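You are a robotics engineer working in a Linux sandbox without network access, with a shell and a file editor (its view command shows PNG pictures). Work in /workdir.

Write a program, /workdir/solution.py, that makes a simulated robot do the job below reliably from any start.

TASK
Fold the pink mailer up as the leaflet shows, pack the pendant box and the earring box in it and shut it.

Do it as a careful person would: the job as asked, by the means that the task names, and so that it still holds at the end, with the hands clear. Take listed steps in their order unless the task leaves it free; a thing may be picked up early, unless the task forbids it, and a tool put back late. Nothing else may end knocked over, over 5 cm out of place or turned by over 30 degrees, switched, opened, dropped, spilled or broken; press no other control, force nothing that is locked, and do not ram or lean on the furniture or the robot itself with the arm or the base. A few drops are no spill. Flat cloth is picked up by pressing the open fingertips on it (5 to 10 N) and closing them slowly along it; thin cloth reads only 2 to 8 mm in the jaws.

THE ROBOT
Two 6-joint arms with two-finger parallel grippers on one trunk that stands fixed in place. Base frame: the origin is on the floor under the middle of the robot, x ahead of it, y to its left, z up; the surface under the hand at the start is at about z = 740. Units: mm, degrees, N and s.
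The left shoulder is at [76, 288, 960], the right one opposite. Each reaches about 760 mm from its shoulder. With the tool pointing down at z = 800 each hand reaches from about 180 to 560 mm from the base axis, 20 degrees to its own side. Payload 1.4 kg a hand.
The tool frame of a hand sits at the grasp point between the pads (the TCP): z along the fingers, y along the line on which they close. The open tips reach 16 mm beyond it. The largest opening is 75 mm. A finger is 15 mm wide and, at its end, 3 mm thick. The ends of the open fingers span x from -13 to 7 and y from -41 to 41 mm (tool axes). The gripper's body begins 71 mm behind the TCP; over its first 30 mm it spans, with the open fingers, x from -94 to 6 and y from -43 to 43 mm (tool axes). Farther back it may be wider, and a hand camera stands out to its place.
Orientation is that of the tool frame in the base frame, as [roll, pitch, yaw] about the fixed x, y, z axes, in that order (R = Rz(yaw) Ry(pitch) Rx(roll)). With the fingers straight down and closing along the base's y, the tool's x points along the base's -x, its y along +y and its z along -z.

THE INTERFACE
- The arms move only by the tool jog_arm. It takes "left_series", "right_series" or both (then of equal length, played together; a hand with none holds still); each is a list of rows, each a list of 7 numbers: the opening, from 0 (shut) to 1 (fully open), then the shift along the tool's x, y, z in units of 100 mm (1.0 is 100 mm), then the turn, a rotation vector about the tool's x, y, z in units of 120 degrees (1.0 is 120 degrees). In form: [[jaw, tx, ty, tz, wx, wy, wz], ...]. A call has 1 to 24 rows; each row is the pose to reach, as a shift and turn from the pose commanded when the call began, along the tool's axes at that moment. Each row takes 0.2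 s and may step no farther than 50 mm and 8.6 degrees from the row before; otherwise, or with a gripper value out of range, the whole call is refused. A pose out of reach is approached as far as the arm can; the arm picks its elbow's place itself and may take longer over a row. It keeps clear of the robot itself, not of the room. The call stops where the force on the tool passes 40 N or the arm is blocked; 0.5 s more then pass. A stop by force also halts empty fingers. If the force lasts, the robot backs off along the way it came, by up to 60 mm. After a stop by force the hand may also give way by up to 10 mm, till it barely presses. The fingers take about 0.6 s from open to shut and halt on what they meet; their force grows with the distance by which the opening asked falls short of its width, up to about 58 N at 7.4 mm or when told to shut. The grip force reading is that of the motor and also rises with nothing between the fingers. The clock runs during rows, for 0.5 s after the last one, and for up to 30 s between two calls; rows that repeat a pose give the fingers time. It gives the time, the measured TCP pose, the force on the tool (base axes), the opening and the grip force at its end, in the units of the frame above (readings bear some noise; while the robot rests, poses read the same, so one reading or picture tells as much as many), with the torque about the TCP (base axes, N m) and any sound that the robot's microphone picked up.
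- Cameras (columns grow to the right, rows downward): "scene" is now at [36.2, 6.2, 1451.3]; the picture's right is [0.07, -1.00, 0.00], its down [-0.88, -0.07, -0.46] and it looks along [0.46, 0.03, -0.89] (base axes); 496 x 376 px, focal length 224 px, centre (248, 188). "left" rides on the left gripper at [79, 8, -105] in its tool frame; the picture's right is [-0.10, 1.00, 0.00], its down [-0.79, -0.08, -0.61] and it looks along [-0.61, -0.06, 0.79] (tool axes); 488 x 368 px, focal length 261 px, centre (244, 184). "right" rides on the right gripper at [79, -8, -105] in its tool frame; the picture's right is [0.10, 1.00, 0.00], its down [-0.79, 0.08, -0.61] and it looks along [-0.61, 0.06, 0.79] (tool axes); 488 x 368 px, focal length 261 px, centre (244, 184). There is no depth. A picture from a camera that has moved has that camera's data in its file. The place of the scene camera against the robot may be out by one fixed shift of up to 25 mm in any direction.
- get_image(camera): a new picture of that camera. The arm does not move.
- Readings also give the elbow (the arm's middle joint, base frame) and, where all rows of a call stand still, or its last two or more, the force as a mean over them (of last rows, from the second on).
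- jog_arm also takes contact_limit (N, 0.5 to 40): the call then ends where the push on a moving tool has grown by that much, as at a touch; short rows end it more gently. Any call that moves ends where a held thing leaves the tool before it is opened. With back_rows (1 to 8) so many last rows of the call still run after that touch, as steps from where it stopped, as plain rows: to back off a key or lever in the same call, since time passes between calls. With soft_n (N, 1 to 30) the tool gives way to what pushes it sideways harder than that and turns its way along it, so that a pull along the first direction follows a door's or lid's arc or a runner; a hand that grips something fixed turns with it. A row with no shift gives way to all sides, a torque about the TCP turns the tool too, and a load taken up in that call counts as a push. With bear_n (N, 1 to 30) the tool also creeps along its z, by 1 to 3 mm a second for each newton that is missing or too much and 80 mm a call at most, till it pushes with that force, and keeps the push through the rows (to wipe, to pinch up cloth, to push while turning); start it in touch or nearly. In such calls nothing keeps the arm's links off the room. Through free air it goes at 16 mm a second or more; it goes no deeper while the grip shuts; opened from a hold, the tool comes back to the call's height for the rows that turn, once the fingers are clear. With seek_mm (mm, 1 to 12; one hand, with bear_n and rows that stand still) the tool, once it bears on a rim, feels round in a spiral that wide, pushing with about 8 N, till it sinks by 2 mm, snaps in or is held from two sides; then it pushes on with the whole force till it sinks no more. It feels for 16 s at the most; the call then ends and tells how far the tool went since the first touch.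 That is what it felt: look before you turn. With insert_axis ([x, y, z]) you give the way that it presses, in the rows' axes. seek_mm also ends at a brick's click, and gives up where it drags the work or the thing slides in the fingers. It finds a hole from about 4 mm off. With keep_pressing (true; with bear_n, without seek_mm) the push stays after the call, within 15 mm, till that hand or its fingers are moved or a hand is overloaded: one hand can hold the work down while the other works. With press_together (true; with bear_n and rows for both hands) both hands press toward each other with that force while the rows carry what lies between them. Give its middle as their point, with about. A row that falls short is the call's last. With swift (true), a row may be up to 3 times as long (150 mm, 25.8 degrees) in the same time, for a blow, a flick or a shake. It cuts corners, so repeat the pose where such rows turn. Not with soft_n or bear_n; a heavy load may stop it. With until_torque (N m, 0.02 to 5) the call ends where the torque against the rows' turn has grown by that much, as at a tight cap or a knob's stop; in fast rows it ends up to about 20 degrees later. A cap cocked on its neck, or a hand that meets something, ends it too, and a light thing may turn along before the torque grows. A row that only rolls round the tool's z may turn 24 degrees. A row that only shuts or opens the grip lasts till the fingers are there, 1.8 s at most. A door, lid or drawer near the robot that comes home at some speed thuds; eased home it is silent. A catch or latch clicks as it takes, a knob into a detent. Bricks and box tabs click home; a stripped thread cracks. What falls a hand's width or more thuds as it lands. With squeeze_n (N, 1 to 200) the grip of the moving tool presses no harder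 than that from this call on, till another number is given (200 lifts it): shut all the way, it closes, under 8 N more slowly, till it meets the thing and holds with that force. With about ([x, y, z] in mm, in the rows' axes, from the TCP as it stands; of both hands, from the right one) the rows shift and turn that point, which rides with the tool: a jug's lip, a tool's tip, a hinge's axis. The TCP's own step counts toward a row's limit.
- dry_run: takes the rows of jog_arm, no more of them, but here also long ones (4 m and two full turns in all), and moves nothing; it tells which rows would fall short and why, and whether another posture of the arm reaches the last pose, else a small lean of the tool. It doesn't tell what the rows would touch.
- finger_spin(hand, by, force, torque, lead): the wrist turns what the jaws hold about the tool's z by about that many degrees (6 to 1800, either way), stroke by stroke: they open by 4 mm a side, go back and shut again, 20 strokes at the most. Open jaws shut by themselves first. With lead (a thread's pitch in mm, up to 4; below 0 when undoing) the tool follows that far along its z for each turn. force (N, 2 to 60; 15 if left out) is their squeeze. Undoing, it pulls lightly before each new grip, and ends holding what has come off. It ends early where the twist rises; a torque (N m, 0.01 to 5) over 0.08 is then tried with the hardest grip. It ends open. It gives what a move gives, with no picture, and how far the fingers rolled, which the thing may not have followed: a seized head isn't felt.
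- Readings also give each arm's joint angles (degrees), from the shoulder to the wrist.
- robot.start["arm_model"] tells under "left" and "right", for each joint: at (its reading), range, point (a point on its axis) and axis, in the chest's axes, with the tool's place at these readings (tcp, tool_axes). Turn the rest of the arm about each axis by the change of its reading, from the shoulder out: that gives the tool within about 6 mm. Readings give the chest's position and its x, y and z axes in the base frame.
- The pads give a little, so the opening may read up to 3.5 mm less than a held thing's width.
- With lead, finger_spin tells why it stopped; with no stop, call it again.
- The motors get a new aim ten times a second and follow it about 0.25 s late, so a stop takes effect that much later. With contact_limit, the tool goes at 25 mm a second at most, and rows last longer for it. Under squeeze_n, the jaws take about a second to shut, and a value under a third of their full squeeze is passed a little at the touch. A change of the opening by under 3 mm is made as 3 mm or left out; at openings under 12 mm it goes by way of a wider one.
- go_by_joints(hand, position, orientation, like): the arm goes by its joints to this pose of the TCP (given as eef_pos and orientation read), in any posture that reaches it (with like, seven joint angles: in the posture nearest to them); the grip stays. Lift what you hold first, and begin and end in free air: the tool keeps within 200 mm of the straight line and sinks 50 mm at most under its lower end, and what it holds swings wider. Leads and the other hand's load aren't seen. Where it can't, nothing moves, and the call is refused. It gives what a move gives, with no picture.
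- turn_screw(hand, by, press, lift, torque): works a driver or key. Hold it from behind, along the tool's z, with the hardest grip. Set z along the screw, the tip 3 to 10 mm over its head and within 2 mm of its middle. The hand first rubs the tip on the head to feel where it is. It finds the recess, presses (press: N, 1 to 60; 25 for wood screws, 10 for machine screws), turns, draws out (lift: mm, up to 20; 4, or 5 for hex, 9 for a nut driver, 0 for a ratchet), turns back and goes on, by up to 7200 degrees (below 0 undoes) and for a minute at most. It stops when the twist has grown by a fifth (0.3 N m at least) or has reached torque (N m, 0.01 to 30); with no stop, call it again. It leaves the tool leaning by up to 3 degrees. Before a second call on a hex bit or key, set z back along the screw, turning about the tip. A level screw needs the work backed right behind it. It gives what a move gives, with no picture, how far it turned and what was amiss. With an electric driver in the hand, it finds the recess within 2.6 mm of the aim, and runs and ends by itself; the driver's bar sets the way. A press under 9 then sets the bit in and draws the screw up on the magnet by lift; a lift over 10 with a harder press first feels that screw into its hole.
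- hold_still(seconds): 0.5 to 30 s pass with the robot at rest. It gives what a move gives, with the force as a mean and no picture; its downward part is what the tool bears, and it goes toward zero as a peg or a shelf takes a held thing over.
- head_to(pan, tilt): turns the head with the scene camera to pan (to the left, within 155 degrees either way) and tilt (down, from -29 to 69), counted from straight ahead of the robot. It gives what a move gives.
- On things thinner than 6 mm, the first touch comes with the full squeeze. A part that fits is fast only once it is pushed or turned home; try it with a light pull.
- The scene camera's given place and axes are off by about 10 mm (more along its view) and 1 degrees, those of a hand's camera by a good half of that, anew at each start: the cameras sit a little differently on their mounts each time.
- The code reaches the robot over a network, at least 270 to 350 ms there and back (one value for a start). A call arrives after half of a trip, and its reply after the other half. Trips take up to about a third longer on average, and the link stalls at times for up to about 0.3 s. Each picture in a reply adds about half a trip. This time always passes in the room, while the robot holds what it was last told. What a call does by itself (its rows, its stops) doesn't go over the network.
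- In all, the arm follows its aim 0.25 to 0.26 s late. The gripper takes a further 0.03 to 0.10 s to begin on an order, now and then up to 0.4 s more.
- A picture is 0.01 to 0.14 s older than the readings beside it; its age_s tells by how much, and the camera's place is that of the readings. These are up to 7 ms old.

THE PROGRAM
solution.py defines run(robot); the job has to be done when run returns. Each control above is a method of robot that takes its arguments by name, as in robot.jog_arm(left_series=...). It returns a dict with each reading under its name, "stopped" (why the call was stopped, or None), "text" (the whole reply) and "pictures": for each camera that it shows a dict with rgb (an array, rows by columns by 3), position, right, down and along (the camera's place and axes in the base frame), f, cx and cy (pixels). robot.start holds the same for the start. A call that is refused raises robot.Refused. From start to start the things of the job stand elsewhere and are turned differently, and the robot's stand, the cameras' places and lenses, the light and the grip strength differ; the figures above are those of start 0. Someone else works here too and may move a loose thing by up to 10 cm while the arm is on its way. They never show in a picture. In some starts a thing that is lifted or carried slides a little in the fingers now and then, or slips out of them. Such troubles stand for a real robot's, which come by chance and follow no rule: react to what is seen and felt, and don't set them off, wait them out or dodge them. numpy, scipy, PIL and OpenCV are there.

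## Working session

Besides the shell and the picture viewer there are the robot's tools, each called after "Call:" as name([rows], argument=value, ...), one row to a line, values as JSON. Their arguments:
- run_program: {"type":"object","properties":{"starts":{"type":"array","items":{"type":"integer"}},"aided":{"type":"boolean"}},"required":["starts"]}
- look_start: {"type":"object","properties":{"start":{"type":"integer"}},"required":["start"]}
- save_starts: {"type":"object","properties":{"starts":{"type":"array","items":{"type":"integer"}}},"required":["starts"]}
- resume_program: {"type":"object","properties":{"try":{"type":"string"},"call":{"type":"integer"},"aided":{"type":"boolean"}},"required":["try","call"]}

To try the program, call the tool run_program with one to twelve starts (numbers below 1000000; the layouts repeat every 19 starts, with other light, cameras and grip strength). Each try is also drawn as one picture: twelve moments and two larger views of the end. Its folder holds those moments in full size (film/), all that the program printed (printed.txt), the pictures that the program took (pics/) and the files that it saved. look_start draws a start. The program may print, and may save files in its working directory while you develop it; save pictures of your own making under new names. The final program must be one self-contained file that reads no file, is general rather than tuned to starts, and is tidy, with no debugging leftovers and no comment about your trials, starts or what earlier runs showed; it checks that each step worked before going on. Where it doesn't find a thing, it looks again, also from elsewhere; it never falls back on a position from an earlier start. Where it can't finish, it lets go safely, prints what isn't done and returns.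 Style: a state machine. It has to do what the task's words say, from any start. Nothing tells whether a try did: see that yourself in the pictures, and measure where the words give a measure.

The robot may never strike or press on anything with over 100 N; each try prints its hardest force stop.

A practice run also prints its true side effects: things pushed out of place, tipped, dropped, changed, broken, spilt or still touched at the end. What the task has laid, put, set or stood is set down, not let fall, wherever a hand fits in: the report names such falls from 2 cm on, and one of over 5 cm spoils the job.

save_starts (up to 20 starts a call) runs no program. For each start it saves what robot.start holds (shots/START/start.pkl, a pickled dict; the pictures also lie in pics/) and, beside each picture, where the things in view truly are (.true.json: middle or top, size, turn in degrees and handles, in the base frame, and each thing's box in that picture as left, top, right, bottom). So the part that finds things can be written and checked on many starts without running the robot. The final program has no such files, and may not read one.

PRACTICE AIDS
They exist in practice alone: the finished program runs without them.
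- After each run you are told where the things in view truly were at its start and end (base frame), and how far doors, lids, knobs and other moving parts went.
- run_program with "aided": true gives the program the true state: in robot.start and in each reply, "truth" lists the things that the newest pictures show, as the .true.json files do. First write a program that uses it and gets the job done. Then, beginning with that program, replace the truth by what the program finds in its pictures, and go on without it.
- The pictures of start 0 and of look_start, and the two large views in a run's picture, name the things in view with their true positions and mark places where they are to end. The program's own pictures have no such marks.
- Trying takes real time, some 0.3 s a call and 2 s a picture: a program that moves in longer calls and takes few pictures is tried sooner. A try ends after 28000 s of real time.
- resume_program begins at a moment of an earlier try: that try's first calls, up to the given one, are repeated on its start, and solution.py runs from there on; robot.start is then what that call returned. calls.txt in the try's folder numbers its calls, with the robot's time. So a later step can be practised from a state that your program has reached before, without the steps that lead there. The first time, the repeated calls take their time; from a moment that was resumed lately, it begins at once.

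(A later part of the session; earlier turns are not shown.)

```bash
cd /workdir && for R in runs/151_*; do echo "== $R"; tail -5 $R/printed.txt; done
```

```text
== runs/151_start219
The mailer is folded, packed and shut.
== runs/151_start220
Could not pack the earring box: the earring box is not where it was.
The mailer is folded, packed and shut.
== runs/151_start222
The mailer is folded, packed and shut.
== runs/151_start224
Could not lift the front wall: the mailer is not where it was.
The mailer is folded, packed and shut.
== runs/151_start226
The mailer is folded, packed and shut.
== runs/151_start228
The mailer is folded, packed and shut.
== runs/151_start230
The mailer is folded, packed and shut.
== runs/151_start233
Could not move the mailer to work on the back wall: a fingertip has slipped over the card's edge.
The mailer is folded, packed and shut.
== runs/151_start234
The mailer is folded, packed and shut.
== runs/151_start240
The mailer is folded, packed and shut.
```

View /workdir/runs/151_start228/film.png

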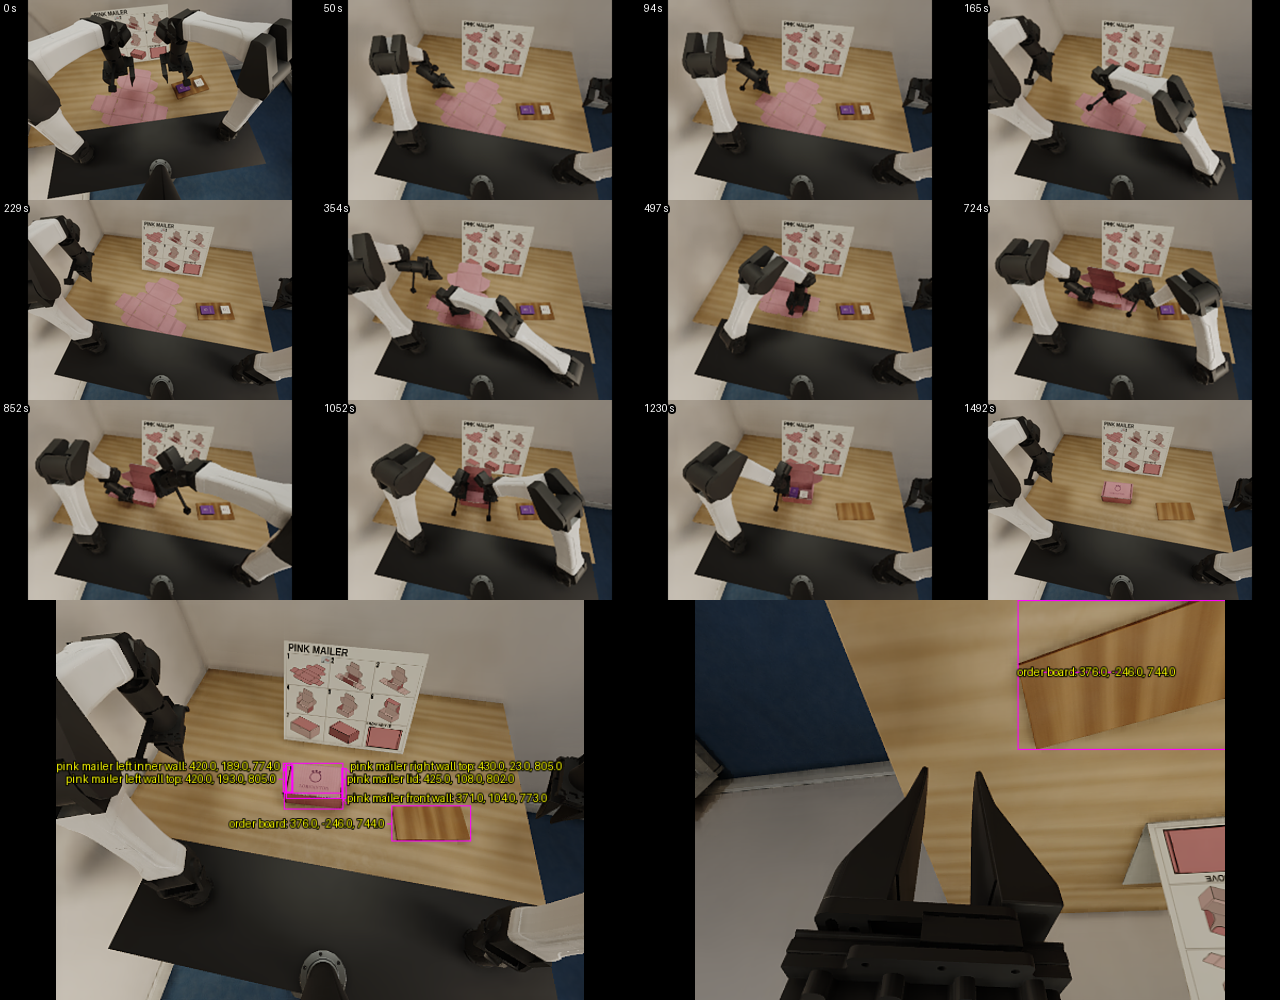

